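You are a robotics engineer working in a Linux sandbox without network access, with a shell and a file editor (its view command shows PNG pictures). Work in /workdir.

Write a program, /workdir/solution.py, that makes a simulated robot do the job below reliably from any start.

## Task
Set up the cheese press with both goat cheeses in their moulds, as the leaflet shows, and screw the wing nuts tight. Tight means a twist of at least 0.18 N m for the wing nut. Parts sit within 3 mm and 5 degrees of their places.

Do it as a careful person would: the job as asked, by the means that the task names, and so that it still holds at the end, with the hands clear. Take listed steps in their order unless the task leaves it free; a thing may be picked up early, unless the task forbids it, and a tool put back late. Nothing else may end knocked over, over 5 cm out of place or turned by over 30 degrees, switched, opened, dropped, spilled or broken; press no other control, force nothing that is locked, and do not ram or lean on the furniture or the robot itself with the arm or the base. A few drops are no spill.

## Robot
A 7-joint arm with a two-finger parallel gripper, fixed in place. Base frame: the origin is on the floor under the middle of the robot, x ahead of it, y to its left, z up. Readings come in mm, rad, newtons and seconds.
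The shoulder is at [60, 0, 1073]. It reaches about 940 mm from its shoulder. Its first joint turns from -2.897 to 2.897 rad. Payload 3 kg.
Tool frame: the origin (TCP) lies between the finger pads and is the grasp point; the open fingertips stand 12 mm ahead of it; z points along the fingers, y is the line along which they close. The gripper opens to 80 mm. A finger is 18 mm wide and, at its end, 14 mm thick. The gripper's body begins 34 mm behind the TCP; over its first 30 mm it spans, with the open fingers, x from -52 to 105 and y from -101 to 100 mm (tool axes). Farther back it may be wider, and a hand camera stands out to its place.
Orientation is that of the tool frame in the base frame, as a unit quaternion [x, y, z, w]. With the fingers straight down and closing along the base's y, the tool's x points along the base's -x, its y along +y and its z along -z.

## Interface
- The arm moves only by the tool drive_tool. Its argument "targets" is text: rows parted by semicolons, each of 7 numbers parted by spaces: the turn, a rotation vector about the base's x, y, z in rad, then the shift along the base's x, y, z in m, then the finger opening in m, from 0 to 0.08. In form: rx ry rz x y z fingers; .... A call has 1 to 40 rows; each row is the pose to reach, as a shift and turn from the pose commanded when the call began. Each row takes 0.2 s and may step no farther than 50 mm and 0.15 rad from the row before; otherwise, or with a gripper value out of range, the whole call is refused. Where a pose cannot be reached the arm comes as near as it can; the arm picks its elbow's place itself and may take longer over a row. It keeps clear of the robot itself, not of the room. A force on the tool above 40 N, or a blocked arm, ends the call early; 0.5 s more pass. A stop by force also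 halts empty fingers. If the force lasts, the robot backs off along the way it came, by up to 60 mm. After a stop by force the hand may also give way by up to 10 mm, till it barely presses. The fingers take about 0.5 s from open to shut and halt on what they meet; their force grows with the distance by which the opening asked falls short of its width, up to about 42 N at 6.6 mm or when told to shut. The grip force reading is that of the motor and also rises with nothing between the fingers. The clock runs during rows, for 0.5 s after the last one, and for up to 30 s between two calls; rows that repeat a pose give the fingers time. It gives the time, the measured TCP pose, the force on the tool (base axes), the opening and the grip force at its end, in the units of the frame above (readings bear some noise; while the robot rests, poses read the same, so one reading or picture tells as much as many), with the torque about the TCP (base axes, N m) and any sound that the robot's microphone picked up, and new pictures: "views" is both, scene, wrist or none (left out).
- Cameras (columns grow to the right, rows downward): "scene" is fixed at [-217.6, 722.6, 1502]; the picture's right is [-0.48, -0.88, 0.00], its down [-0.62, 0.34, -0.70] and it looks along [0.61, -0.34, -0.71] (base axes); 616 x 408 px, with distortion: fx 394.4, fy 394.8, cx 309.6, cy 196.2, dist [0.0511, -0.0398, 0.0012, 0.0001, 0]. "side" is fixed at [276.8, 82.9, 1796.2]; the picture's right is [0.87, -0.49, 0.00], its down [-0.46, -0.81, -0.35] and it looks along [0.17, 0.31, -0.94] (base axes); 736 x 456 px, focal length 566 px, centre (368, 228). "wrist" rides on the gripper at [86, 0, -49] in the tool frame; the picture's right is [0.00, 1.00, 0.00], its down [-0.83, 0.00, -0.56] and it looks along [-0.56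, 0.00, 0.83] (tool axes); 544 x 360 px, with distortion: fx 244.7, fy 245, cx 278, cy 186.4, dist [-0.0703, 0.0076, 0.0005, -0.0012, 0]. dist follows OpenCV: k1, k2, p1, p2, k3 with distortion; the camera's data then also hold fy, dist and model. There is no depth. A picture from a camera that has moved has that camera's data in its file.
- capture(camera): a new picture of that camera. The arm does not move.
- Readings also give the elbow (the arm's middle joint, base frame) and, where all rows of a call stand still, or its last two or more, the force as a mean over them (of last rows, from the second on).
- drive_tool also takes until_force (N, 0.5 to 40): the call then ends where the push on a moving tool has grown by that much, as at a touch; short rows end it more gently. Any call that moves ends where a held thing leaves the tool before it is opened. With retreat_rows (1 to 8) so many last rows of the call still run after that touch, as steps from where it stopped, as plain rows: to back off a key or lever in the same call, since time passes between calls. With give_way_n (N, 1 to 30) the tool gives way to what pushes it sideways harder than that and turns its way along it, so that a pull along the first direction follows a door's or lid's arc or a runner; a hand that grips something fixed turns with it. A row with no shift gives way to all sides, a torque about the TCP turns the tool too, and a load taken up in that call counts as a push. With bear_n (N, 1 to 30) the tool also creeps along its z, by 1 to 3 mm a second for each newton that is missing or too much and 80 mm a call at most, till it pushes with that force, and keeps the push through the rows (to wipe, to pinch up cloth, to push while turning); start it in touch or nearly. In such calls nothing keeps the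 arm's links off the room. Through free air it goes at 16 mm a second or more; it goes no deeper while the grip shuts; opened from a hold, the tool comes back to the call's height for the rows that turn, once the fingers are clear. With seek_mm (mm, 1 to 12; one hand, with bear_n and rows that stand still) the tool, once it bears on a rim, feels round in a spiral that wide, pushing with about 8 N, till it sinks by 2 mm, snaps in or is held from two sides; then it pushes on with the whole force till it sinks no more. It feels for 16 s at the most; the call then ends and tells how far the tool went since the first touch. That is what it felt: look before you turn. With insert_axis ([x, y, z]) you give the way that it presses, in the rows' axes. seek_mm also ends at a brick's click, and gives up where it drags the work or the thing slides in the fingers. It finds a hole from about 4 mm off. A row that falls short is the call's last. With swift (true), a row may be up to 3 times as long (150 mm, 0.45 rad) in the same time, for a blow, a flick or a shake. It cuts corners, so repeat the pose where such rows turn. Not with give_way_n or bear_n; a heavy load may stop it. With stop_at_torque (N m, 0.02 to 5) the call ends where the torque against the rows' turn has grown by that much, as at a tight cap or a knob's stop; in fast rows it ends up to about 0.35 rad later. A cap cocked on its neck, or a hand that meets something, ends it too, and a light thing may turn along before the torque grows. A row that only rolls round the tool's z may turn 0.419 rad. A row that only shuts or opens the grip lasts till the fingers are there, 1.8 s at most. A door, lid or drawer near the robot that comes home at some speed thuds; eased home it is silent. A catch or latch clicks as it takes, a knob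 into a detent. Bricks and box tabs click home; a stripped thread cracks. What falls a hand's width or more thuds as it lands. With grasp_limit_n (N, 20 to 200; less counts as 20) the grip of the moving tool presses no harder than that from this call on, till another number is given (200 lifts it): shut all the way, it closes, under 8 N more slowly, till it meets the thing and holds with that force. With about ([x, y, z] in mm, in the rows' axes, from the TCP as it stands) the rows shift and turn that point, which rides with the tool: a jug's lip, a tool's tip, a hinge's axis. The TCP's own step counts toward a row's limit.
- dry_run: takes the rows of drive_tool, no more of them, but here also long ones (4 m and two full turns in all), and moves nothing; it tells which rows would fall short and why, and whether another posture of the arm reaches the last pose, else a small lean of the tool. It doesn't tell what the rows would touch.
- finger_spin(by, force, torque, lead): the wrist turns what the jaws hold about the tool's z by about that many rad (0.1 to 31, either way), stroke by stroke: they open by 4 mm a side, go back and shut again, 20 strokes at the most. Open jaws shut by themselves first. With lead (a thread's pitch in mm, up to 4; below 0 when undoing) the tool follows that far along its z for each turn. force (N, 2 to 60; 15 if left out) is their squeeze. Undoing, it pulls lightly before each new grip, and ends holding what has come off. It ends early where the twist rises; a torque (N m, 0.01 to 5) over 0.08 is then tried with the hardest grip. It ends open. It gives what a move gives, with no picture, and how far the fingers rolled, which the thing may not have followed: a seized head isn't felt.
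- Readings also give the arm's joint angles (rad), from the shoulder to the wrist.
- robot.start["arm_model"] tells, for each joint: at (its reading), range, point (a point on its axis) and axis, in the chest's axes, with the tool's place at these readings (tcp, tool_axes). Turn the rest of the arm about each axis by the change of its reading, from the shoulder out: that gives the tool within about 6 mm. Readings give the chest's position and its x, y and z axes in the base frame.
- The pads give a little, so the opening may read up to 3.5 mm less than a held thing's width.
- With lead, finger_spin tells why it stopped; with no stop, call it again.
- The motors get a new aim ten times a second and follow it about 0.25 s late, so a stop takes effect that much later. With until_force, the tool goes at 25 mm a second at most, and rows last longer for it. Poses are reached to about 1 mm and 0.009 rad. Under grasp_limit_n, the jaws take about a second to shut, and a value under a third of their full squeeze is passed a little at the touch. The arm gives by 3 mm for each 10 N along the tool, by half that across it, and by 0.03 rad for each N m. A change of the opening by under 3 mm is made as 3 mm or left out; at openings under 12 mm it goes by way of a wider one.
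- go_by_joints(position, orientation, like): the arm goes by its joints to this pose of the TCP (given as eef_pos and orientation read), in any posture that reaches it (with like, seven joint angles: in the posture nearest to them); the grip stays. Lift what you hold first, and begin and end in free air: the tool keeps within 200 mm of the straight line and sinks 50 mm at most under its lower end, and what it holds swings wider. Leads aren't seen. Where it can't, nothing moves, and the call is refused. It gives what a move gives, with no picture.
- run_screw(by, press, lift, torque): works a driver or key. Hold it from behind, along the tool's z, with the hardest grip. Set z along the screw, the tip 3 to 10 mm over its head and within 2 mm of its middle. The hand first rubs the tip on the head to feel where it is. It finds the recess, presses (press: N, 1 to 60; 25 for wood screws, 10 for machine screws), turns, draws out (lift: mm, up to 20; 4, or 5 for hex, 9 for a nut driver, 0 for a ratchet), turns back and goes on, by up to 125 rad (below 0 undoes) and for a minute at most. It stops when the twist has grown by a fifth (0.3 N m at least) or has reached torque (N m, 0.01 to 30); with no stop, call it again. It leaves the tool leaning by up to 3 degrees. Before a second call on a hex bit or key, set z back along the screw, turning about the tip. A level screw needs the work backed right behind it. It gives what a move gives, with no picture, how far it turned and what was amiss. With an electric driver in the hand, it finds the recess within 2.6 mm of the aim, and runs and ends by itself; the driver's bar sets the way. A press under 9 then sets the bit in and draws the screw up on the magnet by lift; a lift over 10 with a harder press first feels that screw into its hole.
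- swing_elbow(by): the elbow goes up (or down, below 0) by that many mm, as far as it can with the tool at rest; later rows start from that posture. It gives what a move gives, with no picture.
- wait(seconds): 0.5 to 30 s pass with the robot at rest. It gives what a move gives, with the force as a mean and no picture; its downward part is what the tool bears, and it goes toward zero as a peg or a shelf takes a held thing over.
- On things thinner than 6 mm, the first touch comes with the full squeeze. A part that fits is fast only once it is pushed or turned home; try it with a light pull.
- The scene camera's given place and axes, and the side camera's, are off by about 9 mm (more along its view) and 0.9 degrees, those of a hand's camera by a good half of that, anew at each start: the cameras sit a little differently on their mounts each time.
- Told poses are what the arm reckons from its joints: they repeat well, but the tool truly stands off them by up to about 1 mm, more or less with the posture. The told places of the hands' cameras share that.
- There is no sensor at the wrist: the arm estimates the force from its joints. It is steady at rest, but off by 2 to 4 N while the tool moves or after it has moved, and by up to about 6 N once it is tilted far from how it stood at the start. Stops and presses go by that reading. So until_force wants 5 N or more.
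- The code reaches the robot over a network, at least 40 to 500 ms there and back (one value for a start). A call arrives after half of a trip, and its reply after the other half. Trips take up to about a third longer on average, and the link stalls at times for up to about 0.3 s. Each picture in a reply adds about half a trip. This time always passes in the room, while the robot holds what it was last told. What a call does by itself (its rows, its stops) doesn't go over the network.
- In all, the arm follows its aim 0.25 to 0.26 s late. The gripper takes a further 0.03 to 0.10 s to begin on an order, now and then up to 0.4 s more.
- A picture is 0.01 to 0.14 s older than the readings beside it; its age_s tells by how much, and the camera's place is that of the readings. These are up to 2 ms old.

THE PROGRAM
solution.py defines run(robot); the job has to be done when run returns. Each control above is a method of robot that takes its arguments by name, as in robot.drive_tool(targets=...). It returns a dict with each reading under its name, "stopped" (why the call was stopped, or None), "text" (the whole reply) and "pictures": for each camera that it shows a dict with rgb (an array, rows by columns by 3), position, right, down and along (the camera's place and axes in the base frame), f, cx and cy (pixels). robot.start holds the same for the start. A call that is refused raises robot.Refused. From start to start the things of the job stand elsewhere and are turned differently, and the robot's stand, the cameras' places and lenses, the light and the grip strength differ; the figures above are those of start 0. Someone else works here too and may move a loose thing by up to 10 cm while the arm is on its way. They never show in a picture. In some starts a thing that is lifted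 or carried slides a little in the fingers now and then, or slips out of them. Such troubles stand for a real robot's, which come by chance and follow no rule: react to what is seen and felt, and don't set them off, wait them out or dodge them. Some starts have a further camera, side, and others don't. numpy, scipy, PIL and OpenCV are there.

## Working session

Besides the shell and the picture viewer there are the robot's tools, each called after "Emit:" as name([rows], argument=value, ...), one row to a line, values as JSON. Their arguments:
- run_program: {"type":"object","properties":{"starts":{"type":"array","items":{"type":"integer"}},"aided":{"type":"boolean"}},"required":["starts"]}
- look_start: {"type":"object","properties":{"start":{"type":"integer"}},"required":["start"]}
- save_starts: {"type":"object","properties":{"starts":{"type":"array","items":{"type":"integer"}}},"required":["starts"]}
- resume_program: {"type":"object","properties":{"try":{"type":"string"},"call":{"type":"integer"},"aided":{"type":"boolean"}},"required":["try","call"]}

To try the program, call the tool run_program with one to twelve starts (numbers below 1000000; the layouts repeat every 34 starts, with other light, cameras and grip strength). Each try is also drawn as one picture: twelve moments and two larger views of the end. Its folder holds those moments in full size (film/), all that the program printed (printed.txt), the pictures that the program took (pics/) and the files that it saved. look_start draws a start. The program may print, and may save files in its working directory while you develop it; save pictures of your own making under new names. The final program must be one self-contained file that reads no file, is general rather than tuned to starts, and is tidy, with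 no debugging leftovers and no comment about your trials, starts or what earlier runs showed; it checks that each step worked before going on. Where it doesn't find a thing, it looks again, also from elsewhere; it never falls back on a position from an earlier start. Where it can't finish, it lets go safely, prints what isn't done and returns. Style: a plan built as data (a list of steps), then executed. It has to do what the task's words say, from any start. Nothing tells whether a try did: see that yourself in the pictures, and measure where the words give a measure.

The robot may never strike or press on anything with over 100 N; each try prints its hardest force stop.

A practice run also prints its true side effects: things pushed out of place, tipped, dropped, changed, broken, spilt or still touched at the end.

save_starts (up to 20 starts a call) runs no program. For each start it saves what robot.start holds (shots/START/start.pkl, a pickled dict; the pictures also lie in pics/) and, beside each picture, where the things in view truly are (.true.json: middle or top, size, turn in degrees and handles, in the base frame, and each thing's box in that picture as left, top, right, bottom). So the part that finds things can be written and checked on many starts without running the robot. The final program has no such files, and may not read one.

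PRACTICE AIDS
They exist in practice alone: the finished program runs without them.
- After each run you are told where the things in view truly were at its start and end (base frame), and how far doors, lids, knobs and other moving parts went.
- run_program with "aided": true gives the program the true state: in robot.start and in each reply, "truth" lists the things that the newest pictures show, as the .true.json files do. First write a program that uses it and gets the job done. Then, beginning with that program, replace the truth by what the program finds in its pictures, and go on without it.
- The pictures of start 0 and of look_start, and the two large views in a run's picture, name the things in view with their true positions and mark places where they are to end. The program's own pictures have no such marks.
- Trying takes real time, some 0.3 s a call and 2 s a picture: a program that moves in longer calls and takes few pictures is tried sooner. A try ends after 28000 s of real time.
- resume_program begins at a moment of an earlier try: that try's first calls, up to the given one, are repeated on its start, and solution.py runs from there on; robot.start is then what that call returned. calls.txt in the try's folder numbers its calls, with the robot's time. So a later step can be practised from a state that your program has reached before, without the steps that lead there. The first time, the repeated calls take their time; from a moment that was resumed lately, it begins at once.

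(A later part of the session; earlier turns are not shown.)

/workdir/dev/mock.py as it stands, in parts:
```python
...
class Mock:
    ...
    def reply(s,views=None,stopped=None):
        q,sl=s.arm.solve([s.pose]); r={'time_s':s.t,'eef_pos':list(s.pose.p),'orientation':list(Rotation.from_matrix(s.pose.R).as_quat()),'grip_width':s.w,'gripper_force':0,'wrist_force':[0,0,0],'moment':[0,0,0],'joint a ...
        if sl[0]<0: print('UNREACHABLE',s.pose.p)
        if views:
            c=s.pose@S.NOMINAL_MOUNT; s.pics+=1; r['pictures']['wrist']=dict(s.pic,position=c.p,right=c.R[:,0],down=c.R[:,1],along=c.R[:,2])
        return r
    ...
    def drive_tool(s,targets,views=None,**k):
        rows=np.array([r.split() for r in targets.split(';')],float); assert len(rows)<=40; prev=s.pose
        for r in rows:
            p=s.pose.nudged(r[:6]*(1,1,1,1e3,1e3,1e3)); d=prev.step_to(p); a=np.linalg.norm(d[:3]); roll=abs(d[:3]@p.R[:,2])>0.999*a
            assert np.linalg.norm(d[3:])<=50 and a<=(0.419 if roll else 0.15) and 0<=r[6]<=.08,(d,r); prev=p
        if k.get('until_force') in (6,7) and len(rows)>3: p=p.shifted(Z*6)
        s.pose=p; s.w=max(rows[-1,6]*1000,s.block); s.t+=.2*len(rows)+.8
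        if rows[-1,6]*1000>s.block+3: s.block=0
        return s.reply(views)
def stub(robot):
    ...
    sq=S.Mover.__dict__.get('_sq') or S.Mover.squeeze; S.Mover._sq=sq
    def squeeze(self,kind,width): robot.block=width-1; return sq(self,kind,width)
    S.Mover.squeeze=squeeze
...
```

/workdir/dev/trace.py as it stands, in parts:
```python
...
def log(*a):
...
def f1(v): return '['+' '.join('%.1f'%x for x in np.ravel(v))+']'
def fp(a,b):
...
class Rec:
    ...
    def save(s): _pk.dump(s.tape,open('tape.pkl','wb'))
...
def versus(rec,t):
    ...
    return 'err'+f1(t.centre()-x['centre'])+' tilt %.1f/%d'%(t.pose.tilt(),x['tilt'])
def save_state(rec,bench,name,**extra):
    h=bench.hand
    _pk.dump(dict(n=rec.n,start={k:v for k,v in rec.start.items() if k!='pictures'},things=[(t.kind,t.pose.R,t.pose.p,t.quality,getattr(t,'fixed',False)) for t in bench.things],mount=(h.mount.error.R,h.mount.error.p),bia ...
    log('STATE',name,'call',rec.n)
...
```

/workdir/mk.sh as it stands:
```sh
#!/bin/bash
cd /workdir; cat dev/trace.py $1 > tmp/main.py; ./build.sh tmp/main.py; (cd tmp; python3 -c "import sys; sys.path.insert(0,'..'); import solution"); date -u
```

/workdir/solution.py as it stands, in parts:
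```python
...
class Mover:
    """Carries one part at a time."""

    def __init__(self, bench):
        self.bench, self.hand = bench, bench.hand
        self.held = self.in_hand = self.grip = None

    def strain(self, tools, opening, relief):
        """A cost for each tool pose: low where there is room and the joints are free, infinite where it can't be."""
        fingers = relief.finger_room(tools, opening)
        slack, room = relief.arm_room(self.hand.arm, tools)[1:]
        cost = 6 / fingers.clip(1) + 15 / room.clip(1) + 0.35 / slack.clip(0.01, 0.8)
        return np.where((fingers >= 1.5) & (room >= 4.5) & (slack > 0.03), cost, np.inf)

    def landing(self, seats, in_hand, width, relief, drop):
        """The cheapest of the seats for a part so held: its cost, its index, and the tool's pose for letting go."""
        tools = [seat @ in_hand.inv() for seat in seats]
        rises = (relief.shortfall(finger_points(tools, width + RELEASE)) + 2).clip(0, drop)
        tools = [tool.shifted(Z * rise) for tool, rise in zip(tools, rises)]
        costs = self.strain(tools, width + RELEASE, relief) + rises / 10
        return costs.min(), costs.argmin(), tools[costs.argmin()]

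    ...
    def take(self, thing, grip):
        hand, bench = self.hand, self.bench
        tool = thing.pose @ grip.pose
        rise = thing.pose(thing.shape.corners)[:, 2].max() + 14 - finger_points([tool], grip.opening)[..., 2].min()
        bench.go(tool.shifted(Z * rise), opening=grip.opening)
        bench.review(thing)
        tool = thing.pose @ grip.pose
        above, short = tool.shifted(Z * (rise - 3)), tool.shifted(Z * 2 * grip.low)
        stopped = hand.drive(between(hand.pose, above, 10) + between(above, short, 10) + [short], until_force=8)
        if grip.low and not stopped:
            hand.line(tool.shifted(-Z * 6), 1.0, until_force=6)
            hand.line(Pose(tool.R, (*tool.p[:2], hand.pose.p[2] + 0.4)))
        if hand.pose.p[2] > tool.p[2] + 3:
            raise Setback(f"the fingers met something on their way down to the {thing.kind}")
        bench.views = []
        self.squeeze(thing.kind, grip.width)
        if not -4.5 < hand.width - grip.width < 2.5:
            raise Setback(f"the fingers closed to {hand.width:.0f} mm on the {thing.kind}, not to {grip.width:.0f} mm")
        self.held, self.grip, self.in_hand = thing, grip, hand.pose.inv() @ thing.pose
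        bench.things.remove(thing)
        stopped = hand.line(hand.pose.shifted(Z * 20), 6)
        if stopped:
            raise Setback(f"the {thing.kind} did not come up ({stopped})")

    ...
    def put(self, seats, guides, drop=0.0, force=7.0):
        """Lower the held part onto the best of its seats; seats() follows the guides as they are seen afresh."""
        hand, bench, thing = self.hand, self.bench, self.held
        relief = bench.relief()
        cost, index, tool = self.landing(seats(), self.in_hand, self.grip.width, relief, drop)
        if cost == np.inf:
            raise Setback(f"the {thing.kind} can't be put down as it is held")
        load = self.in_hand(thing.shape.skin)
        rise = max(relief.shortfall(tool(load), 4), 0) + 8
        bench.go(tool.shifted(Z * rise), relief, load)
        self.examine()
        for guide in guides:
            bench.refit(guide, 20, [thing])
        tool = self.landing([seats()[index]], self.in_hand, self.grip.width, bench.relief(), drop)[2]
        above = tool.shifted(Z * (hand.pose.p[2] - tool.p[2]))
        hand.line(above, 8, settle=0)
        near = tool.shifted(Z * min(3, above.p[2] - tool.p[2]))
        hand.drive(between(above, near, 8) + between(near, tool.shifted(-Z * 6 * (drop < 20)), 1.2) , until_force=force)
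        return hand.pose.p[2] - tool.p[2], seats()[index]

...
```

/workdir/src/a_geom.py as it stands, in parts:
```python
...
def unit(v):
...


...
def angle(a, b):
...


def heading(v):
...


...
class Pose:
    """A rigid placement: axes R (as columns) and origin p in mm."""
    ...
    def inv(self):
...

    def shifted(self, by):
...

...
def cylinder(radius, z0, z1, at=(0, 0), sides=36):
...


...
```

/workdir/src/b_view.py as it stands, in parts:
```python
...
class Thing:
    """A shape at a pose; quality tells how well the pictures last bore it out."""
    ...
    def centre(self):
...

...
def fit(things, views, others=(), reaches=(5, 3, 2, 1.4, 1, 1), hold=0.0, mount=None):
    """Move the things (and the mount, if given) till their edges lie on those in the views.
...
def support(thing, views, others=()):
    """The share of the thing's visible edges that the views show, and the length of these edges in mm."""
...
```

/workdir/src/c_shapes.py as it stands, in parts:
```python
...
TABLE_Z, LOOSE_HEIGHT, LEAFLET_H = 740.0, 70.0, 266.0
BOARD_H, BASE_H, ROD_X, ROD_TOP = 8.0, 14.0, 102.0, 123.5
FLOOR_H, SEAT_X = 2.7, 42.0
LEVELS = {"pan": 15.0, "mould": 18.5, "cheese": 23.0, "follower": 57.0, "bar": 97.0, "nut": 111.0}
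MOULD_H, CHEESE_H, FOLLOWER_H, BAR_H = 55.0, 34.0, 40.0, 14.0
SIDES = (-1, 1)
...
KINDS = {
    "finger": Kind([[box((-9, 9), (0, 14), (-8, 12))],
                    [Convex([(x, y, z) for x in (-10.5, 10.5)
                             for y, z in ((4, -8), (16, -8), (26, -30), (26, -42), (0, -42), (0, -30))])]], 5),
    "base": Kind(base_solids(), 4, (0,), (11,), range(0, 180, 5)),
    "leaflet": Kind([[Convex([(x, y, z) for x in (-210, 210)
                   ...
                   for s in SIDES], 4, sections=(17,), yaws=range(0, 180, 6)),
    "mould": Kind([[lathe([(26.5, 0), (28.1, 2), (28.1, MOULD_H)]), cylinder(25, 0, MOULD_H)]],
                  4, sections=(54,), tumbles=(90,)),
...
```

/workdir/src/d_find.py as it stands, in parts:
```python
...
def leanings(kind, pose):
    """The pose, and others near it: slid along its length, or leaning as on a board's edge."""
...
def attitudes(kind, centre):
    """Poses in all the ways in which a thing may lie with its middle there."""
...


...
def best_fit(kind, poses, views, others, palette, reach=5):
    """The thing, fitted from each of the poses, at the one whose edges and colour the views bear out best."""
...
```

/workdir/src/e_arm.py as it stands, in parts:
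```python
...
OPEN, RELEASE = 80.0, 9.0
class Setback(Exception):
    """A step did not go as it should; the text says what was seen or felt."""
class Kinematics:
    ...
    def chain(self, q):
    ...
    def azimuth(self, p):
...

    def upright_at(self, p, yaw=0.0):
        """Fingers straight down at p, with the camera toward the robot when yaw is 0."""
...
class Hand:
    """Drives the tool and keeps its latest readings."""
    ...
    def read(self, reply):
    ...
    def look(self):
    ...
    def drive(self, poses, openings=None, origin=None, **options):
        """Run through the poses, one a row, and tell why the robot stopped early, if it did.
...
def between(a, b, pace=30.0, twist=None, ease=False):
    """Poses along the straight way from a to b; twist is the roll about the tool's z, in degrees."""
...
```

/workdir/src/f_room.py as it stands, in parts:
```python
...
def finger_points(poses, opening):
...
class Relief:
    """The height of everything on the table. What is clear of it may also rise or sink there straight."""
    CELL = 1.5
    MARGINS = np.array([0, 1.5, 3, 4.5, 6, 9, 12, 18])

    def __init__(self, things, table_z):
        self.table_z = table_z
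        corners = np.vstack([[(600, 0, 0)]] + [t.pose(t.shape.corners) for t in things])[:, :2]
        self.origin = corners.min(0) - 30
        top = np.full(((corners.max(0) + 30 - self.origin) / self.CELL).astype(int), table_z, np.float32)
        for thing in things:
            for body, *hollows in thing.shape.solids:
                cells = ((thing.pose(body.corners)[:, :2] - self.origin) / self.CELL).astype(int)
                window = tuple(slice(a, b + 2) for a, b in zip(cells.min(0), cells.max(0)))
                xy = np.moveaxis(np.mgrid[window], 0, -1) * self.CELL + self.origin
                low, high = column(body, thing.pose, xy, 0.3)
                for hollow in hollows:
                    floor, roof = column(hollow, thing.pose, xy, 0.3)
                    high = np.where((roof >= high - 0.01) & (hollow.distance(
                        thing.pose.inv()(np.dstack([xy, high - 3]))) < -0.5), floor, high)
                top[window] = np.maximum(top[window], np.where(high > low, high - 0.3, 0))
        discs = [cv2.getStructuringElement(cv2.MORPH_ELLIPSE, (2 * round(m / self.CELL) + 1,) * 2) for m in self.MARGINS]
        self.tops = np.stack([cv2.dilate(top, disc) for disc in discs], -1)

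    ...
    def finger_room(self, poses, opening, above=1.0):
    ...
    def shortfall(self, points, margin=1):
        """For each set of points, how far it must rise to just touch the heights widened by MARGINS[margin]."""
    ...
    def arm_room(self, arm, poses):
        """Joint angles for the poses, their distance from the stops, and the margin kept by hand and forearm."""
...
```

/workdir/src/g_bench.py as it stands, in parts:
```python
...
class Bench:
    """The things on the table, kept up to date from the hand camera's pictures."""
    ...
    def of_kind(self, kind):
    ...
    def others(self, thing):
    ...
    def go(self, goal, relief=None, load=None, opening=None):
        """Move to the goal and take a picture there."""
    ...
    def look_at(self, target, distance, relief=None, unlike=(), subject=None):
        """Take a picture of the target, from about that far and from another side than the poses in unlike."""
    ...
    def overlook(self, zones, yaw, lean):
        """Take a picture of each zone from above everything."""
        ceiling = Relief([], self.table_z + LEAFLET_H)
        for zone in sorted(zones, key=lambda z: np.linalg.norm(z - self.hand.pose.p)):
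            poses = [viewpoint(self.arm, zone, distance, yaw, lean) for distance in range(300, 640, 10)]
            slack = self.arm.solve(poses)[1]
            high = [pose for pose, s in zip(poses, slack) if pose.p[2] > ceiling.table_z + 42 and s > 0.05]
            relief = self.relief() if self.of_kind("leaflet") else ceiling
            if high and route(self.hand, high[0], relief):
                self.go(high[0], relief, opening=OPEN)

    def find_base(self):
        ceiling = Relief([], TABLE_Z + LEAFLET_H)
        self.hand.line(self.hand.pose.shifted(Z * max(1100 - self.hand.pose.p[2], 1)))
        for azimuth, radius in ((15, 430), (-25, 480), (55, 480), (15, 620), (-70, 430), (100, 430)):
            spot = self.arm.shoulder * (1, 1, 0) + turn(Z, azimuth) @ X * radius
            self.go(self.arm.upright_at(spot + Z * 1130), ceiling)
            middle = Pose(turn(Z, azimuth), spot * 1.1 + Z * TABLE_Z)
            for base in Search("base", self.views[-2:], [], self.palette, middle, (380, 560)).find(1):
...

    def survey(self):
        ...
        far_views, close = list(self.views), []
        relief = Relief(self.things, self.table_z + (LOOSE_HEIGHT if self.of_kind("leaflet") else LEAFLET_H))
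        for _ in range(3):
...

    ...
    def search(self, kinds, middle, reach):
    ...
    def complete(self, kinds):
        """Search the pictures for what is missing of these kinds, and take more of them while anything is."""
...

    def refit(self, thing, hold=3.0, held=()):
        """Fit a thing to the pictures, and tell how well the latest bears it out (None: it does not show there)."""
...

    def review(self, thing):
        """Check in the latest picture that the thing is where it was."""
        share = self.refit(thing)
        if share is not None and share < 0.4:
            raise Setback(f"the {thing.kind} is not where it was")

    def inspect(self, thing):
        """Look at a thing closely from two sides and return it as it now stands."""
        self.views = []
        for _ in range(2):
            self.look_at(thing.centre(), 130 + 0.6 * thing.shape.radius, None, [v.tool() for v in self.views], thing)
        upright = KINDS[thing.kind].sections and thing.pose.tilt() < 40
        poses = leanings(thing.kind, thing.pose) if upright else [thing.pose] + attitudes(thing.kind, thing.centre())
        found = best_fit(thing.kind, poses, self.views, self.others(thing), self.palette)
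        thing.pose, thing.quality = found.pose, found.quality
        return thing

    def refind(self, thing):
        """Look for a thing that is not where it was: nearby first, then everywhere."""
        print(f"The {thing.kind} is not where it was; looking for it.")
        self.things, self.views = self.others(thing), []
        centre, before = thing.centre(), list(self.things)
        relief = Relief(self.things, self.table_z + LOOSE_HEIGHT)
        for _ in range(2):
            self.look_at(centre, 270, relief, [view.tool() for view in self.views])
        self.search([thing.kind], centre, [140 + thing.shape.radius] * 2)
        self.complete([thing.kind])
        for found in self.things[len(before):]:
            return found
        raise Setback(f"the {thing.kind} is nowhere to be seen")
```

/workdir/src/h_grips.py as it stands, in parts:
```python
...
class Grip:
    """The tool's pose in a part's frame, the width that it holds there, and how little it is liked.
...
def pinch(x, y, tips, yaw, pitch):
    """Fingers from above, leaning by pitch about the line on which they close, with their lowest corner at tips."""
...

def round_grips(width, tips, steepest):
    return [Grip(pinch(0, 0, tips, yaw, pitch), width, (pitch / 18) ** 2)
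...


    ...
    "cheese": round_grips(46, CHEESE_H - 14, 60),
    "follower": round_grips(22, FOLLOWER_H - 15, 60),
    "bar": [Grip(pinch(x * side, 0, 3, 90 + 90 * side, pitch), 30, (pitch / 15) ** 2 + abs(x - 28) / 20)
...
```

```bash
cd /workdir
python3 - <<'E'
p='src/c_shapes.py'; s=open(p).read()
s=s.replace("cylinder(25, 0, MOULD_H)]],","cylinder(25, 4.5, MOULD_H)]],")
s=s.replace('''LEVELS = {"pan": 15.0, "mould": 18.5, "cheese": 23.0, "follower": 57.0, "bar": 97.0, "nut": 111.0}\n''',
'''THREAD_PITCH = 1.25\n''')
open(p,'w').write(s)

p='src/g_bench.py'; s=open(p).read()
s=s[:s.index("    def review(self")]+'''    def review(self, thing):
        """Check in the latest picture that the thing is where it was."""
        share = self.refit(thing)
        if share is not None and share < 0.4:
            thing.quality = 0.0
            raise Setback(f"the {thing.kind} is not where it was")

    def inspect(self, thing):
        """Look at a thing closely from two sides, and tell whether it is about where it was."""
        self.views = []
        for _ in range(2):
            self.look_at(thing.centre(), 130 + 0.6 * thing.shape.radius, None, [v.tool() for v in self.views], thing)
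        upright = KINDS[thing.kind].sections and thing.pose.tilt() < 40
        poses = leanings(thing.kind, thing.pose) if upright else [thing.pose] + attitudes(thing.kind, thing.centre())
        found = best_fit(thing.kind, poses, self.views, self.others(thing), self.palette)
        if found.quality > 0.48:
            thing.pose, thing.quality = found.pose, found.quality
        return found.quality > 0.48

    def refind(self, thing):
        """Look for a thing that is not where it was: nearby first, then everywhere."""
        print(f"Looking for the {thing.kind} again.")
        known = self.others(thing)
        self.things, self.views = list(known), []
        try:
            relief = Relief(known, self.table_z, LOOSE_HEIGHT)
            for _ in range(3):
                self.look_at(thing.centre(), 270, relief, [view.tool() for view in self.views])
            self.search([thing.kind], thing.centre(), [150 + thing.shape.radius] * 2)
            self.complete([thing.kind])
        finally:
            found = self.things[len(known):]
            self.things = known + [thing] + found[1:]
        if not found:
            raise Setback(f"the {thing.kind} is nowhere to be seen")
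        thing.pose, thing.quality = found[0].pose, found[0].quality

    def locate(self, thing):
        """Bring a thing's pose up to date, wherever it has got to."""
        if thing.quality == 0 or not self.inspect(thing):
            thing.quality = 0.0
            self.refind(thing)
            if not self.inspect(thing):
                thing.quality = 0.0
                raise Setback(f"what looked like the {thing.kind} is not it")

    def clearings(self, thing):
        """Level spots beside and before the press with room for the thing, those on the boards and near the robot first."""
        spots = self.base.pose([(x, y, 0) for x in range(-360, 361, 30) for y in range(-120, 91, 30)])
        disc = [turn(Z, a) @ X * r for r in np.linspace(0, thing.shape.radius + 20, 6) for a in range(0, 360, 15)]
        relief = self.relief(thing)
        heights = relief.heights(spots[:, None] + disc)
        spots[:, 2] = heights[..., 0].mean(1)
        spots = spots[(heights[..., 3].max(1) - heights[..., 0].min(1) < 2.5) & (spots[:, 2] < self.table_z + BOARD_H + 3)]
        hands = [[self.arm.upright_at(spot + Z * 16, yaw) for spot in spots] for yaw in (0, 90)]
        cramped = sum(relief.arm_room(self.arm, poses)[2] < 9 for poses in hands if poses)
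        reach = np.linalg.norm((spots - self.arm.shoulder)[:, :2], axis=1)
        return spots[np.argsort(np.abs(reach - 560) - 25 * spots[:, 2] + 400 * cramped)[:6]]
'''
s=s.replace("relief = Relief(self.things, self.table_z + (LOOSE_HEIGHT if self.of_kind(\"leaflet\") else LEAFLET_H))",
            "relief = Relief(self.things, self.table_z, LOOSE_HEIGHT if self.of_kind(\"leaflet\") else LEAFLET_H)")
s=s.replace("Relief([], self.table_z + LEAFLET_H)","Relief([], self.table_z, LEAFLET_H)").replace("Relief([], TABLE_Z + LEAFLET_H)","Relief([], self.table_z, LEAFLET_H)")
s=s.replace("pose.p[2] > ceiling.table_z + 42","pose.p[2] > self.table_z + LEAFLET_H + 42")
open(p,'w').write(s)

p='src/f_room.py'; s=open(p).read()
s=s.replace('''    """The height of everything on the table. What is clear of it may also rise or sink there straight."""''',
'''    """The height of everything on the table. What is clear of it may also rise or sink there straight.

    unknown is how high things may stand that are not among those given."""''')
s=s.replace("def __init__(self, things, table_z):","def __init__(self, things, table_z, unknown=0.0):").replace(".astype(int), table_z, np.float32)",".astype(int), table_z + unknown, np.float32)")
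open(p,'w').write(s)

p='src/h_grips.py'; s=open(p).read()
a=s.index("def round_grips"); 
s=s[:a]+'''def grips_for(thing, relief):
    if thing.kind == "nut":
        return nut_grips(thing, relief)
    if thing.kind == "pan":
        return [Grip(pinch(x, side * 38, 6, yaw, pitch), 2, (pitch / 15) ** 2 + abs(x) / 3, gap) for x in (0, -4, 4)
                for side in SIDES for yaw in (0, 180) for pitch in range(-40, 41, 10) for gap in (6, 3.5)]
    if thing.kind == "bar":
        return [Grip(pinch(x * side, 0, 3, 90 + 90 * side, pitch), 30, (pitch / 15) ** 2 + abs(x - 28) / 20)
                for x in range(-56, 57, 14) for side in SIDES for pitch in range(-40, 41, 10)]
    width, tips = {"mould": (56, MOULD_H - 18), "cheese": (46, CHEESE_H - 14), "follower": (22, FOLLOWER_H - 15)}[thing.kind]
    if thing.pose.tilt() < 40:
        return [Grip(pinch(0, 0, tips, yaw, pitch), width, (pitch / 18) ** 2 + 7 / gap, gap)
                for yaw in range(0, 360, 15) for pitch in range(-60, 61, 10) for gap in (7, 3.5)]
    level = heading(thing.pose.R[2])
    return [Grip(pinch(0, 0, tips - 3, level + yaw, pitch), width) for yaw in (0, 180) for pitch in range(-180, 180, 5)]


def nut_grips(nut, relief):
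    """Level pinches of a nut as it lies: across its wing tips, or across its boss between the wings.

    A wing tip that touches the ground slips from under leaning fingers, so these stay upright for it."""
    skin, wings = nut.pose(nut.shape.points), unit(nut.pose.R[:, 0] * (1, 1, 0))
    rolled = abs(nut.pose.R[2, 0]) > 0.1
    grips = []
    for points, line, steepest in ((skin, wings, 5 if rolled else 45), (skin[nut.shape.owner == 0], np.cross(wings, Z), 50)):
        reach = points @ line
        sides = points[reach > reach.max() - 0.4], points[reach < reach.min() + 0.4]
        middle, width = (sides[0].mean(0) + sides[1].mean(0)) / 2, np.ptp(reach)
        pitches = np.arange(-steepest, steepest + 1, 5).repeat(2)
        tools = [pinch(*middle[:2], middle[2] - 10, heading(line) + 90 + 180 * (i % 2), pitch)
                 for i, pitch in enumerate(pitches)]
        for gap in (10.0, 6.0, 3.0):
            swept = np.concatenate([finger_points(tools, width + 2 * g) for g in (0, gap)], 1)
            for tool, pitch, rise in zip(tools, pitches, (relief.shortfall(swept) + 1.2).clip(0)):
                tool = tool.shifted(Z * rise)
                hold = min(np.minimum(9 - abs(x), 12 - z).max() for x, _, z in (tool.inv()(side).T for side in sides))
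                if hold > 2:
                    cost = 8 / hold + (pitch / 45) ** 2 + 3 / gap + 0.1 * abs(pitch) * (steepest < 10)
                    grips.append(Grip(nut.pose.inv() @ tool, width, cost, gap, rise > 0))
    return grips
'''
open(p,'w').write(s)
E
cat > src/i_moves.py <<'E'


# ---------------------------------------------------------------- picking up and putting down

class Goal:
    """Where a part is to go.

    seats(): the poses that will do, which follow the guides as these are seen afresh; drop: how far above
    its seat the part may be let go; slack: how far above it may come to rest; press: how far it may sink on."""

    def __init__(self, seats, guides=(), drop=0.0, slack=3.0, press=6.0):
        self.seats, self.guides, self.drop, self.slack, self.press = seats, guides, drop, slack, press


class Mover:
    """Carries one part at a time."""
    SHIFTS = [(0, 0, 0), (0, 0, 0), (1.5, 0, 0), (-1.5, 0, 0), (0, 1.5, 0), (0, -1.5, 0)]

    def __init__(self, bench):
        self.bench, self.hand = bench, bench.hand
        self.held = self.in_hand = self.width = None

    def strain(self, tools, opening, relief):
        """A cost for each tool pose: low where there is room and the joints are free, infinite where it can't be."""
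        costs = np.full(len(tools), np.inf)
        fingers = relief.finger_room(tools, opening)
        fit_for = [i for i, tool in enumerate(tools) if fingers[i] >= 1.5 and tool.R[2, 2] < 0.2]
        if fit_for:
            slack, room = relief.arm_room(self.hand.arm, [tools[i] for i in fit_for])[1:]
            cost = 6 / fingers[fit_for] + 15 / room.clip(1) + 0.35 / slack.clip(0.01, 0.8)
            costs[fit_for] = np.where((room >= 4.5) & (slack > 0.03), cost, np.inf)
        return costs

    def landing(self, seats, in_hand, width, relief, drop):
        """The cheapest of the seats for a part so held: its cost, its index, and the tool's pose for letting go."""
        tools = [seat @ in_hand.inv() for seat in seats]
        rises = (relief.shortfall(finger_points(tools, width + RELEASE)) + 2).clip(0, drop)
        tools = [tool.shifted(Z * rise) for tool, rise in zip(tools, rises)]
        costs = self.strain(tools, width + RELEASE, relief) + rises / 10
        return costs.min(), costs.argmin(), tools[costs.argmin()]

    def choose(self, thing, goal):
        """The grip that serves best both to take the thing and to bring it to the goal, if any does."""
        around, without, seats = self.bench.relief(), self.bench.relief(thing), goal.seats()
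        grips = grips_for(thing, without)
        costs = np.array([grip.cost for grip in grips])
        for opening in {grip.opening for grip in grips}:
            group = [i for i, grip in enumerate(grips) if grip.opening == opening]
            costs[group] += self.strain([thing.pose @ grips[i].pose for i in group], opening, around)
        best, choice = np.inf, None
        for i in np.argsort(costs)[:250]:
            if seats and costs[i] + 1.5 < best:
                cost = costs[i] + self.landing(seats, grips[i].pose.inv(), grips[i].width, without, goal.drop)[0]
                if cost < best:
                    best, choice = cost, grips[i]
        return choice

    def rest(self, thing, attitudes):
        """The goal of lying in a clearing in one of the attitudes, with its top toward the robot if it is on its side."""
        seats = []
        for spot in self.bench.clearings(thing):
            for R in attitudes:
                inward = self.hand.arm.azimuth(spot) + 180 - heading(R[:, 2])
                for yaw in range(0, 360, 30) if R[2, 2] > 0.9 or R[2, 2] < -0.9 else (0, -30, 30):
                    turned = turn(Z, inward + yaw) @ R
                    offset = np.r_[(turned @ thing.shape.centre)[:2], (thing.shape.corners @ turned[2]).min()]
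                    seats.append(Pose(turned, spot - offset))
        return Goal(lambda: seats, drop=8.0, slack=8.0)

    def take(self, thing, grip):
        hand, bench = self.hand, self.bench
        tool = thing.pose @ grip.pose
        rise = thing.pose(thing.shape.corners)[:, 2].max() + 14 - finger_points([tool], grip.opening)[..., 2].min()
        bench.go(tool.shifted(Z * rise), opening=grip.opening)
        bench.review(thing)
        tool = thing.pose @ grip.pose
        above, short = tool.shifted(Z * (rise - 3)), tool.shifted(Z * 2 * grip.low)
        stopped = hand.drive(between(hand.pose, above, 10) + between(above, short, 10) + [short], until_force=8)
        bench.views = []
        if grip.low and not stopped:
            hand.line(tool.shifted(-Z * 6), 1.0, until_force=6)
            hand.line(Pose(tool.R, (*tool.p[:2], hand.pose.p[2] + 0.8)))
        if hand.pose.p[2] > tool.p[2] + 3:
            raise Setback(f"the fingers met something on their way down to the {thing.kind}")
        self.squeeze(thing.kind, grip.width)
        if not -4.5 < hand.width - grip.width < 2.5 or hand.width < 1:
            raise Setback(f"the fingers closed to {hand.width:.0f} mm on the {thing.kind}, not to {grip.width:.0f} mm")
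        self.held, self.width, self.in_hand = thing, hand.width, hand.pose.inv() @ thing.pose
        bench.things.remove(thing)
        stopped = hand.line(hand.pose.shifted(Z * 20), 6)
        if stopped or not self.holding():
            raise Setback(f"the {thing.kind} did not come up with the hand")

    def squeeze(self, kind, width):
        """Cheese is held just firmly enough to be carried, and the thin mould with half the force."""
        if kind != "cheese":
            self.hand.grip(0, grasp_limit_n=20 if kind == "mould" else 200)
            return
        for short in (1.2, 1.7, 2.2, 2.7):
            self.hand.drive([self.hand.pose] * 4, [width + 4] + [width - short] * 3)
            if self.hand.reply["gripper_force"] > 2.5:
                return
        raise Setback("the fingers feel no cheese between them")

    def holding(self):
        return self.hand.reply["gripper_force"] > 1 and self.hand.width > max(self.width - 5, 1)

    def examine(self):
        """See from the latest picture how the held part sits in the fingers, where it may have slid."""
        thing, views = self.held, [self.hand.look()]
        thing.pose = expected = self.hand.pose @ self.in_hand
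        fit([thing], views, (), (3, 2, 1.4, 1, 1), hold=8)
        thing.quality = support(thing, views)[0]
        for x, z, pitch in np.ndindex(3, 4, 3):
            if thing.quality < 0.62:
                slid = self.hand.pose @ Pose(turn(Y, 12 * pitch - 12), (6 * x - 6, 0, 5 * z - 5)) @ self.hand.pose.inv()
                trial = Thing(thing.kind, slid @ expected)
                fit([trial], views, (), (5, 4, 3, 2, 1.4, 1, 1), hold=2)
                share = support(trial, views)[0]
                if share > thing.quality + 0.05:
                    thing.pose, thing.quality = trial.pose, share
        if thing.quality < 0.4 or not self.holding():
            raise Setback(f"the {thing.kind} has slipped in the fingers")
        self.in_hand = self.hand.pose.inv() @ thing.pose

    def put(self, goal):
        """Lower the held part onto the best of the goal's seats, trying anew where it sticks, and let it go."""
        hand, bench, thing = self.hand, self.bench, self.held
        relief = bench.relief()
        cost, index, tool = self.landing(goal.seats(), self.in_hand, self.width, relief, goal.drop)
        if cost == np.inf:
            raise Setback(f"the {thing.kind} can't be put down as it is held")
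        load = self.in_hand(thing.shape.skin)
        hover = tool.shifted(Z * (max(relief.shortfall(tool(load), 4), 0) + 8))
        bench.go(hover, relief, load)
        for shift in self.SHIFTS:
            self.examine()
            for guide in goal.guides:
                bench.review(guide, 20, [thing])
            seat = goal.seats()[index]
            cost, _, tool = self.landing([seat], self.in_hand, self.width, bench.relief(), goal.drop)
            if cost == np.inf:
                raise Setback(f"the {thing.kind} can't be put down as it now sits in the fingers")
            tool = tool.shifted(np.array(shift))
            above = tool.shifted(Z * max(hand.pose.p[2] - tool.p[2], 3))
            near = tool.shifted(Z * 3)
            hand.line(above, 8, settle=0)
            hand.drive(between(above, near, 8) + between(near, tool.shifted(-Z * goal.press), 1.2), until_force=8)
            if hand.pose.p[2] - tool.p[2] < goal.slack:
                return self.let_go(seat)
            if not self.holding():
                raise Setback(f"the {thing.kind} left the fingers short of its place")
            print(f"The {thing.kind} stuck {hand.pose.p[2] - tool.p[2]:.0f} mm above its place.")
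            hand.line(above, 8, views="wrist")
            bench.views = [hand.look()]
        raise Setback(f"the {thing.kind} does not go down into its place")

    def let_go(self, seat):
        hand, thing = self.hand, self.held
        hand.grip(self.width + RELEASE + 2)
        thing.pose, self.held = seat, None
        self.bench.things.append(thing)
        hand.line(hand.pose.shifted(Z * 45), 12, views="wrist")
        self.bench.views = [hand.look()]

    def recover(self):
        """After a setback, set down what is still held and bring the empty hand up."""
        hand, thing = self.hand, self.held
        if thing and self.holding():
            upright = (hand.pose @ self.in_hand).tilt() < 40
            try:
                return self.put(self.rest(thing, [np.eye(3)] * upright + [(hand.pose @ self.in_hand).R]))
            except Setback as setback:
                print(f"While setting it down: {setback}.")
        if thing:
            if self.holding():
                hand.line(Pose(hand.pose.R, (*hand.pose.p[:2], self.bench.table_z + 10)), 5, until_force=8)
            thing.pose, thing.quality, self.held = hand.pose @ self.in_hand, 0.0, None
            thing.pose.p[2] = self.bench.table_z
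            self.bench.things.append(thing)
        hand.grip(max(hand.width + RELEASE, 30))
        hand.line(hand.pose.shifted(Z * np.clip(self.bench.table_z + 150 - hand.pose.p[2], 1, 60)), 12)
E
python3 - <<'E'
p='/workdir/src/g_bench.py'; s=open(p).read()
s=s.replace('''    def review(self, thing):
        """Check in the latest picture that the thing is where it was."""
        share = self.refit(thing)''','''    def review(self, thing, hold=3.0, held=()):
        """Check in the latest picture that the thing is where it was."""
        share = self.refit(thing, hold, held)''').replace("def refit(self, thing, hold=3.0, held=()):","def refit(self, thing, hold, held):")
open(p,'w').write(s)
E
cat > src/j_screw.py <<'E'


# ---------------------------------------------------------------- turning the nuts

class Screwer:
    """Turns a nut on its rod in strokes of half a turn, holding its boss from above."""
    WOUND_BACK, CLEAR_OF_WINGS, BOSS = 135.0, 56.0, 18.5

    def __init__(self, bench):
        self.bench, self.hand = bench, bench.hand
        self.start = self.at = self.aim = None

    def pose(self, at):
        """The tool's pose so many degrees into a stroke, following the thread."""
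        return Pose(self.start.R @ turn(Z, at), self.start.p - Z * THREAD_PITCH * at / 360)

    def roll(self, to, pace):
        return [self.pose(at) for at in np.linspace(self.at, to, int(np.ceil(abs(to - self.at) / pace)) + 1)[1:]]

    def move(self, poses, openings=None, **options):
        stopped = self.hand.drive(poses, openings, self.aim, **options)
        self.aim = self.hand.pose if stopped else poses[-1]
        return stopped

    def seize(self, nut):
        hand = self.hand
        self.start = hand.arm.upright_at(nut.pose.p + Z * 14.5, self.WOUND_BACK)
        self.at = (heading(self.start.R[:, 0]) - heading(nut.pose.R[:, 0]) + 20) % 180 - 20
        self.start.p[2] += THREAD_PITCH * self.at / 360
        self.aim = self.pose(self.at)
        self.bench.go(self.aim.shifted(Z * 36), opening=self.CLEAR_OF_WINGS)
        self.bench.review(nut)
        self.bench.views = []
        self.start.p[:2] = nut.pose.p[:2]
        self.aim = self.pose(self.at)
        if hand.line(self.aim, 10, until_force=8):
            raise Setback("the fingers met something on their way down to the nut")
        self.close()

    def close(self):
        self.hand.grip(0, grasp_limit_n=200)
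        if abs(self.hand.width - self.BOSS) > 2.5:
            raise Setback(f"the fingers closed to {self.hand.width:.0f} mm, not on the nut's boss")

    def wind_back(self):
        self.start, self.at = self.start.shifted(-Z * THREAD_PITCH / 2), self.at - 180
        back = [Pose(self.start.R @ turn(Z, at), self.pose(self.at).p) for at in self.at + np.arange(7, -1, -1) * 22.5]
        rows = [self.aim] + back + back[-1:]
        if self.move(rows, [self.CLEAR_OF_WINGS] * len(rows)):
            raise Setback("the hand could not turn back around the nut")
        self.close()

    def turn(self, degrees, pace, twist):
        """Turn on by that much, at so many degrees a row; tell whether the twist grew by that much first."""
        while degrees > 0.5:
            if self.at > 179:
                self.wind_back()
            to = min(self.at + degrees, 180)
            rows = self.roll(to, pace)[:39]
            stopped = self.move(rows + rows[-1:], stop_at_torque=twist)
            reached = (heading((self.start.R.T @ self.aim.R)[:, 0]) + 90) % 360 - 90
            degrees, self.at = degrees - (reached - self.at), reached
            if stopped and "torque" not in stopped:
                raise Setback(f"the nut could not be turned ({stopped})")
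            if stopped:
                return True
        return False

    def release(self):
        self.move([self.aim] * 2, [self.CLEAR_OF_WINGS] * 2)
        self.hand.line(self.hand.pose.shifted(Z * 40), 12)
E
cat > src/k_job.py <<'E'


# ---------------------------------------------------------------- the job

LEVELS = {"pan": 15.0, "mould": 18.5, "cheese": 23.0, "follower": 57.0, "bar": 97.0, "nut": ROD_TOP - 5}
SPANS = {"pan": 0.0, "mould": SEAT_X, "cheese": SEAT_X, "follower": SEAT_X, "bar": 0.0, "nut": ROD_X}


class Job:
    """The steps of setting up the press. Each one checks its result and raises a Setback if it is amiss."""

    def __init__(self, robot):
        self.hand = Hand(robot)
        self.bench = Bench(self.hand)
        self.mover, self.screwer = Mover(self.bench), Screwer(self.bench)
        self.parts = {}

    def survey(self):
        self.bench.survey()

    def seat(self, kind, side):
        """The place of a part in the press; what goes into a mould follows that mould."""
        base = self.bench.base.pose
        seat = Pose(base.R, base((side * SPANS[kind], 0, LEVELS[kind])))
        if kind in ("cheese", "follower"):
            seat.p[:2] = self.parts["mould", side].pose(Z * MOULD_H)[:2]
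        return seat

    def goal(self, kind, side):
        spins = (0, 180) if kind in ("pan", "bar") else range(0, 360, 15)
        guide = self.parts["mould", side] if kind in ("cheese", "follower") else self.bench.base
        leeway = {"cheese": dict(drop=45.0, press=0.0), "follower": dict(drop=10.0), "nut": dict(slack=2.0, press=0.0)}
        return Goal(lambda: [self.seat(kind, side) @ Pose(turn(Z, spin)) for spin in spins], [guide], **leeway.get(kind, {}))

    def seated(self, thing, side):
        """Whether a part, as last seen, is in its place. A nut is so anywhere on its rod."""
        seat = self.seat(thing.kind, side)
        off = seat.inv()(thing.centre()) - thing.shape.centre
        askew = angle(thing.pose.R[:, 0], seat.R[:, 0]) if thing.kind in ("pan", "bar") else 0
        low = off[2] < 2.5 if thing.kind == "nut" else abs(off[2]) < 3
        return np.hypot(*off[:2]) < 3 and low and min(askew, 180 - askew) < 4 and thing.pose.tilt() < 7

    def spare(self, kind):
        """The loose part of that kind that is nearest to the robot."""
        def loose():
            return [t for t in self.bench.of_kind(kind) if t not in self.parts.values()]
        if not loose():
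            self.bench.complete([kind])
        if not loose():
            raise Setback(f"no {kind} is to be seen")
        return min(loose(), key=lambda t: np.linalg.norm(t.pose.p - self.hand.arm.shoulder))

    def stages(self, thing):
        """Goals on the way for a part that can't go straight to its place: turned toward upright, or only moved."""
        tilt = thing.pose.tilt()
        if thing.kind != "nut" and 40 < tilt < 135:
            yield self.mover.rest(thing, [np.eye(3)])
        if tilt > (105 if thing.kind == "nut" else 135):
            yield self.mover.rest(thing, [turn(X, 90) @ turn(Z, a) for a in range(0, 360, 180 if thing.kind == "nut" else 30)])
        yield self.mover.rest(thing, [np.eye(3)] * (tilt < 40) + [thing.pose.R])

    def place(self, kind, side):
        if (kind, side) not in self.parts:
            self.parts[kind, side] = self.spare(kind)
        thing = self.parts[kind, side]
        if self.bench.base.quality == 0:
            self.bench.locate(self.bench.base)
        for _ in range(5):
            self.bench.locate(thing)
            if self.seated(thing, side):
                return
            final = self.goal(kind, side)
            ways = ((goal, self.mover.choose(thing, goal)) for goal in chain([final], self.stages(thing)))
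            goal, grip = next((way for way in ways if way[1]), (None, None))
            if grip is None:
                del self.parts[kind, side]
                raise Setback(f"the {kind} lies where the fingers can't take it")
            self.mover.take(thing, grip)
            self.mover.put(goal)
            if goal is final and (self.bench.refit(thing, 3.0, ()) or 0) > 0.5 and self.seated(thing, side):
                return
        raise Setback(f"the {kind} does not stay in its place")

    def gap(self, side):
        """Look closely at a nut on its rod, and tell how far it is above the place of the bar's top."""
        nut, bar = self.parts["nut", side], self.parts["bar", 0]
        if not self.bench.inspect(nut) or not self.seated(nut, side):
            raise Setback("the nut is not on its rod")
        self.bench.refit(bar, 3.0, ())
        return bar.pose.inv()(nut.pose.p)[2] - BAR_H

    def run_down(self, side):
        """Screw a nut down till it meets the bar, but no farther: alone it would only tip the bar."""
        gap = self.gap(side)
        while gap > 0.8:
            self.screwer.seize(self.parts["nut", side])
            stiff = self.screwer.turn(360 * (gap - 0.2) / THREAD_PITCH, 18, 0.6)
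            self.screwer.release()
            self.parts["nut", side].pose = self.parts["nut", side].pose.shifted(-Z * gap * (not stiff))
            before, gap = gap, self.gap(side)
            if gap > max(0.8, before - 0.5):
                raise Setback("the nut does not go down its rod")
E
sed -i '1s/^/from itertools import chain\n\n/' src/a_geom.py
python3 - <<'E'
p='/workdir/dev/trace.py'; s=open(p).read()
a=s.index('def save_state')
s=s[:a]+'''def save_state(rec,job,name,**extra):
    bench=job.bench; h=bench.hand
    _pk.dump(dict(n=rec.n,start={k:v for k,v in rec.start.items() if k!='pictures'},things=[(t.kind,t.pose.R,t.pose.p,t.quality,False) for t in bench.things],parts={k:bench.things.index(t) for k,t in job.parts.items() if t in bench.things},mount=(h.mount.error.R,h.mount.error.p),bias=(h.bias.R,h.bias.p),opening=h.opening,green=bench.palette.green,tints=bench.palette.tints,table_z=bench.table_z,**extra),open(f'state_{name}.pkl','wb'))
    log('STATE',name,'call',rec.n)
def load_state(robot,path):
    S=_pk.load(open(path,'rb')); rec=Rec(robot,S['n']); rec.start=S['start']; job=Job(rec); hand=job.hand; hand.mount.error=Pose(*S['mount']); hand.bias=Pose(*S['bias']); hand.opening=S['opening']; hand.read(robot.start)
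    bench=job.bench; bench.palette.green,bench.palette.tints,bench.table_z=S['green'],S['tints'],S['table_z']
    for k,R,p,q,fx in S['things']:
        t=Thing(k,Pose(R,p)); t.quality=q; bench.things.append(t)
    bench.base=bench.of_kind('base')[0]
    job.parts={k:bench.things[i] for k,i in S.get('parts',{}).items()}
    if 'parts' not in S:
        for t,x in zip(bench.things,S['things']):
            if x[4]: job.parts[t.kind,0 if t.kind in('pan','bar') else int(np.sign(bench.base.pose.inv()(t.pose.p)[0]))]=t
    return rec,job,S
def _wrap(cls,name,before=None,after=None):
    f=getattr(cls,name)
    def g(self,*a,**k):
        x=before(self,*a,**k) if before else None
        r=f(self,*a,**k)
        if after: after(self,x,r,*a,**k)
        return r
    setattr(cls,name,g)
def _att(t): return 'tilt %.0f roll %.0f'%(t.pose.tilt(),np.degrees(np.arcsin(t.pose.R[2,0])))
_wrap(Bench,'inspect',lambda s,t:t.pose,lambda s,p0,r,t:log('INSPECT',t.kind,r,'q%.2f'%t.quality,f1(t.centre()),fp(p0,t.pose),_att(t),versus(s.hand.robot,t)))
_wrap(Bench,'refit',lambda s,t,*a:t.pose,lambda s,p0,r,t,*a:log('REFIT',t.kind,r and 'q%.2f'%r,fp(p0,t.pose),versus(s.hand.robot,t)))
_wrap(Bench,'refind',None,lambda s,x,r,t:log('REFOUND',t.kind,'q%.2f'%t.quality,f1(t.centre()),_att(t)))
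_wrap(Bench,'survey',None,lambda s,x,r:log('SURVEY','mount',fp(Pose(),s.hand.mount.error),'base',f1(s.base.pose.p),' '.join('%s:%.2f'%(t.kind[:4],t.quality) for t in s.things)))
_wrap(Mover,'choose',None,lambda s,x,g,t,goal:log('CHOOSE',t.kind,'final' if goal.guides else 'rest',g and 'w%.0f o%.0f c%.1f lean %.0f'%(g.width,g.opening,g.cost,angle((t.pose@g.pose).R[:,2],-Z))))
_wrap(Mover,'examine',lambda s:s.in_hand,lambda s,h0,r:log('EXAM','q%.2f'%s.held.quality,fp(h0,s.in_hand)))
_wrap(Mover,'let_go',lambda s,seat:log('LETGO gap %.1f'%((s.hand.pose@s.in_hand).p[2]-seat.p[2]),'lean %.0f'%angle(s.hand.pose.R[:,2],-Z)))
_wrap(Job,'gap',None,lambda s,x,r,side:log('GAP',side,'%.2f'%r))
_wrap(Setback,'__init__',lambda s,*a:log('SETBACK',*a))
'''
open(p,'w').write(s)
p='/workdir/dev/mock.py'; s=open(p).read()
s=s.replace("'gripper_force':0","'gripper_force':10*(s.block>0)").replace("if k.get('until_force') in (6,7) and len(rows)>3: p=p.shifted(Z*6)","if k.get('until_force')==6 and len(rows)>3: p=p.shifted(Z*6)")
s=s.replace("def squeeze(self,kind,width): robot.block=width-1; return sq(self,kind,width)","""def squeeze(self,kind,width): robot.block=max(width-1,2); self.hand.grip(0)
    def close(self): robot.block=18; self.hand.grip(0)
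    S.Screwer.close=close""")
open(p,'w').write(s)
E
cat > dev/exp7.py <<'E'
def run(robot):
    rec,job,S=load_state(robot,'/workdir/runs/009_start0/state_bar.pkl'); hand=job.hand
    try:
        for s in SIDES: job.place('nut',s)
        save_state(rec,job,'nuts')
        for s in SIDES: job.run_down(s)
        save_state(rec,job,'down')
        sc=job.screwer; sc.seize(job.parts['nut',1])
        for k in range(70):
            st=sc.turn(12,6,1.0); m=hand.reply['moment'][2]
            log('TW',k,'%.0f'%sc.at,'%.2f'%m,st,[(t['centre'][2],t['tilt']) for t in rec.truth if t['centre'][2]>775 and t['name'][-3:] in('nut','bar','wer','ese')])
            if st or m>0.9: break
    except Exception:
        import traceback; print(traceback.format_exc()[-900:])
    rec.save()
E
./mk.sh dev/exp7.py && python3 dev/mock.py /workdir/runs/009_start0 -1; grep -v '#' tmp/log.txt | cut -c1-150 | head -40
```

```text
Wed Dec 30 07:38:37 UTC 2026
                  ~~~~~~~~~^^^^^^^^^
  File "/workdir/solution.py", line 1422, in place
    goal, grip = next((way for way in ways if way[1]), (None, None))
                 ~~~~^^^^^^^^^^^^^^^^^^^^^^^^^^^^^^^^^^^^^^^^^^^^^^^
  File "/workdir/solution.py", line 1422, in <genexpr>
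    goal, grip = next((way for way in ways if way[1]), (None, None))
                                      ^^^^
  File "/workdir/solution.py", line 1421, in <genexpr>
    ways = ((goal, self.mover.choose(thing, goal)) for goal in chain([final], self.stages(thing)))
                                                               ~~~~~^^^^^^^^^^^^^^^^^^^^^^^^^^^^^
  File "/workdir/solution.py", line 1408, in stages
    yield self.mover.rest(thing, [np.eye(3)] * (tilt < 40) + [thing.pose.R])
                                 ~~~~~~~~~~~~^~~~~~~~~~~~~
TypeError: can't multiply sequence by non-int of type 'numpy.bool'

mock done 45.800000000000004 7 2.8123128414154053
   1 INSPECT nut True q0.80 [742.0 114.0 749.0] d[0.0 0.0 0.0] r[0.0 0.0 0.0] tilt 126 roll 1 
   1 CHOOSE nut final w46 o52 c4.5 lean 25
   1 REFIT nut q0.80 d[0.0 0.0 0.0] r[0.0 0.0 0.0] 
   1 EXAM q0.80 d[0.0 -0.0 0.0] r[-0.0 0.0 -0.0]
   1 REFIT base q0.80 d[0.0 0.0 0.0] r[0.0 0.0 0.0] 
   2 LETGO gap 0.0 lean 101
   2 REFIT nut q0.80 d[0.0 0.0 0.0] r[0.0 0.0 0.0] 
   2 INSPECT nut True q0.80 [691.7 285.8 758.3] d[0.0 0.0 0.0] r[0.0 0.0 0.0] tilt 91 roll -0 
   3 CHOOSE nut final None
```

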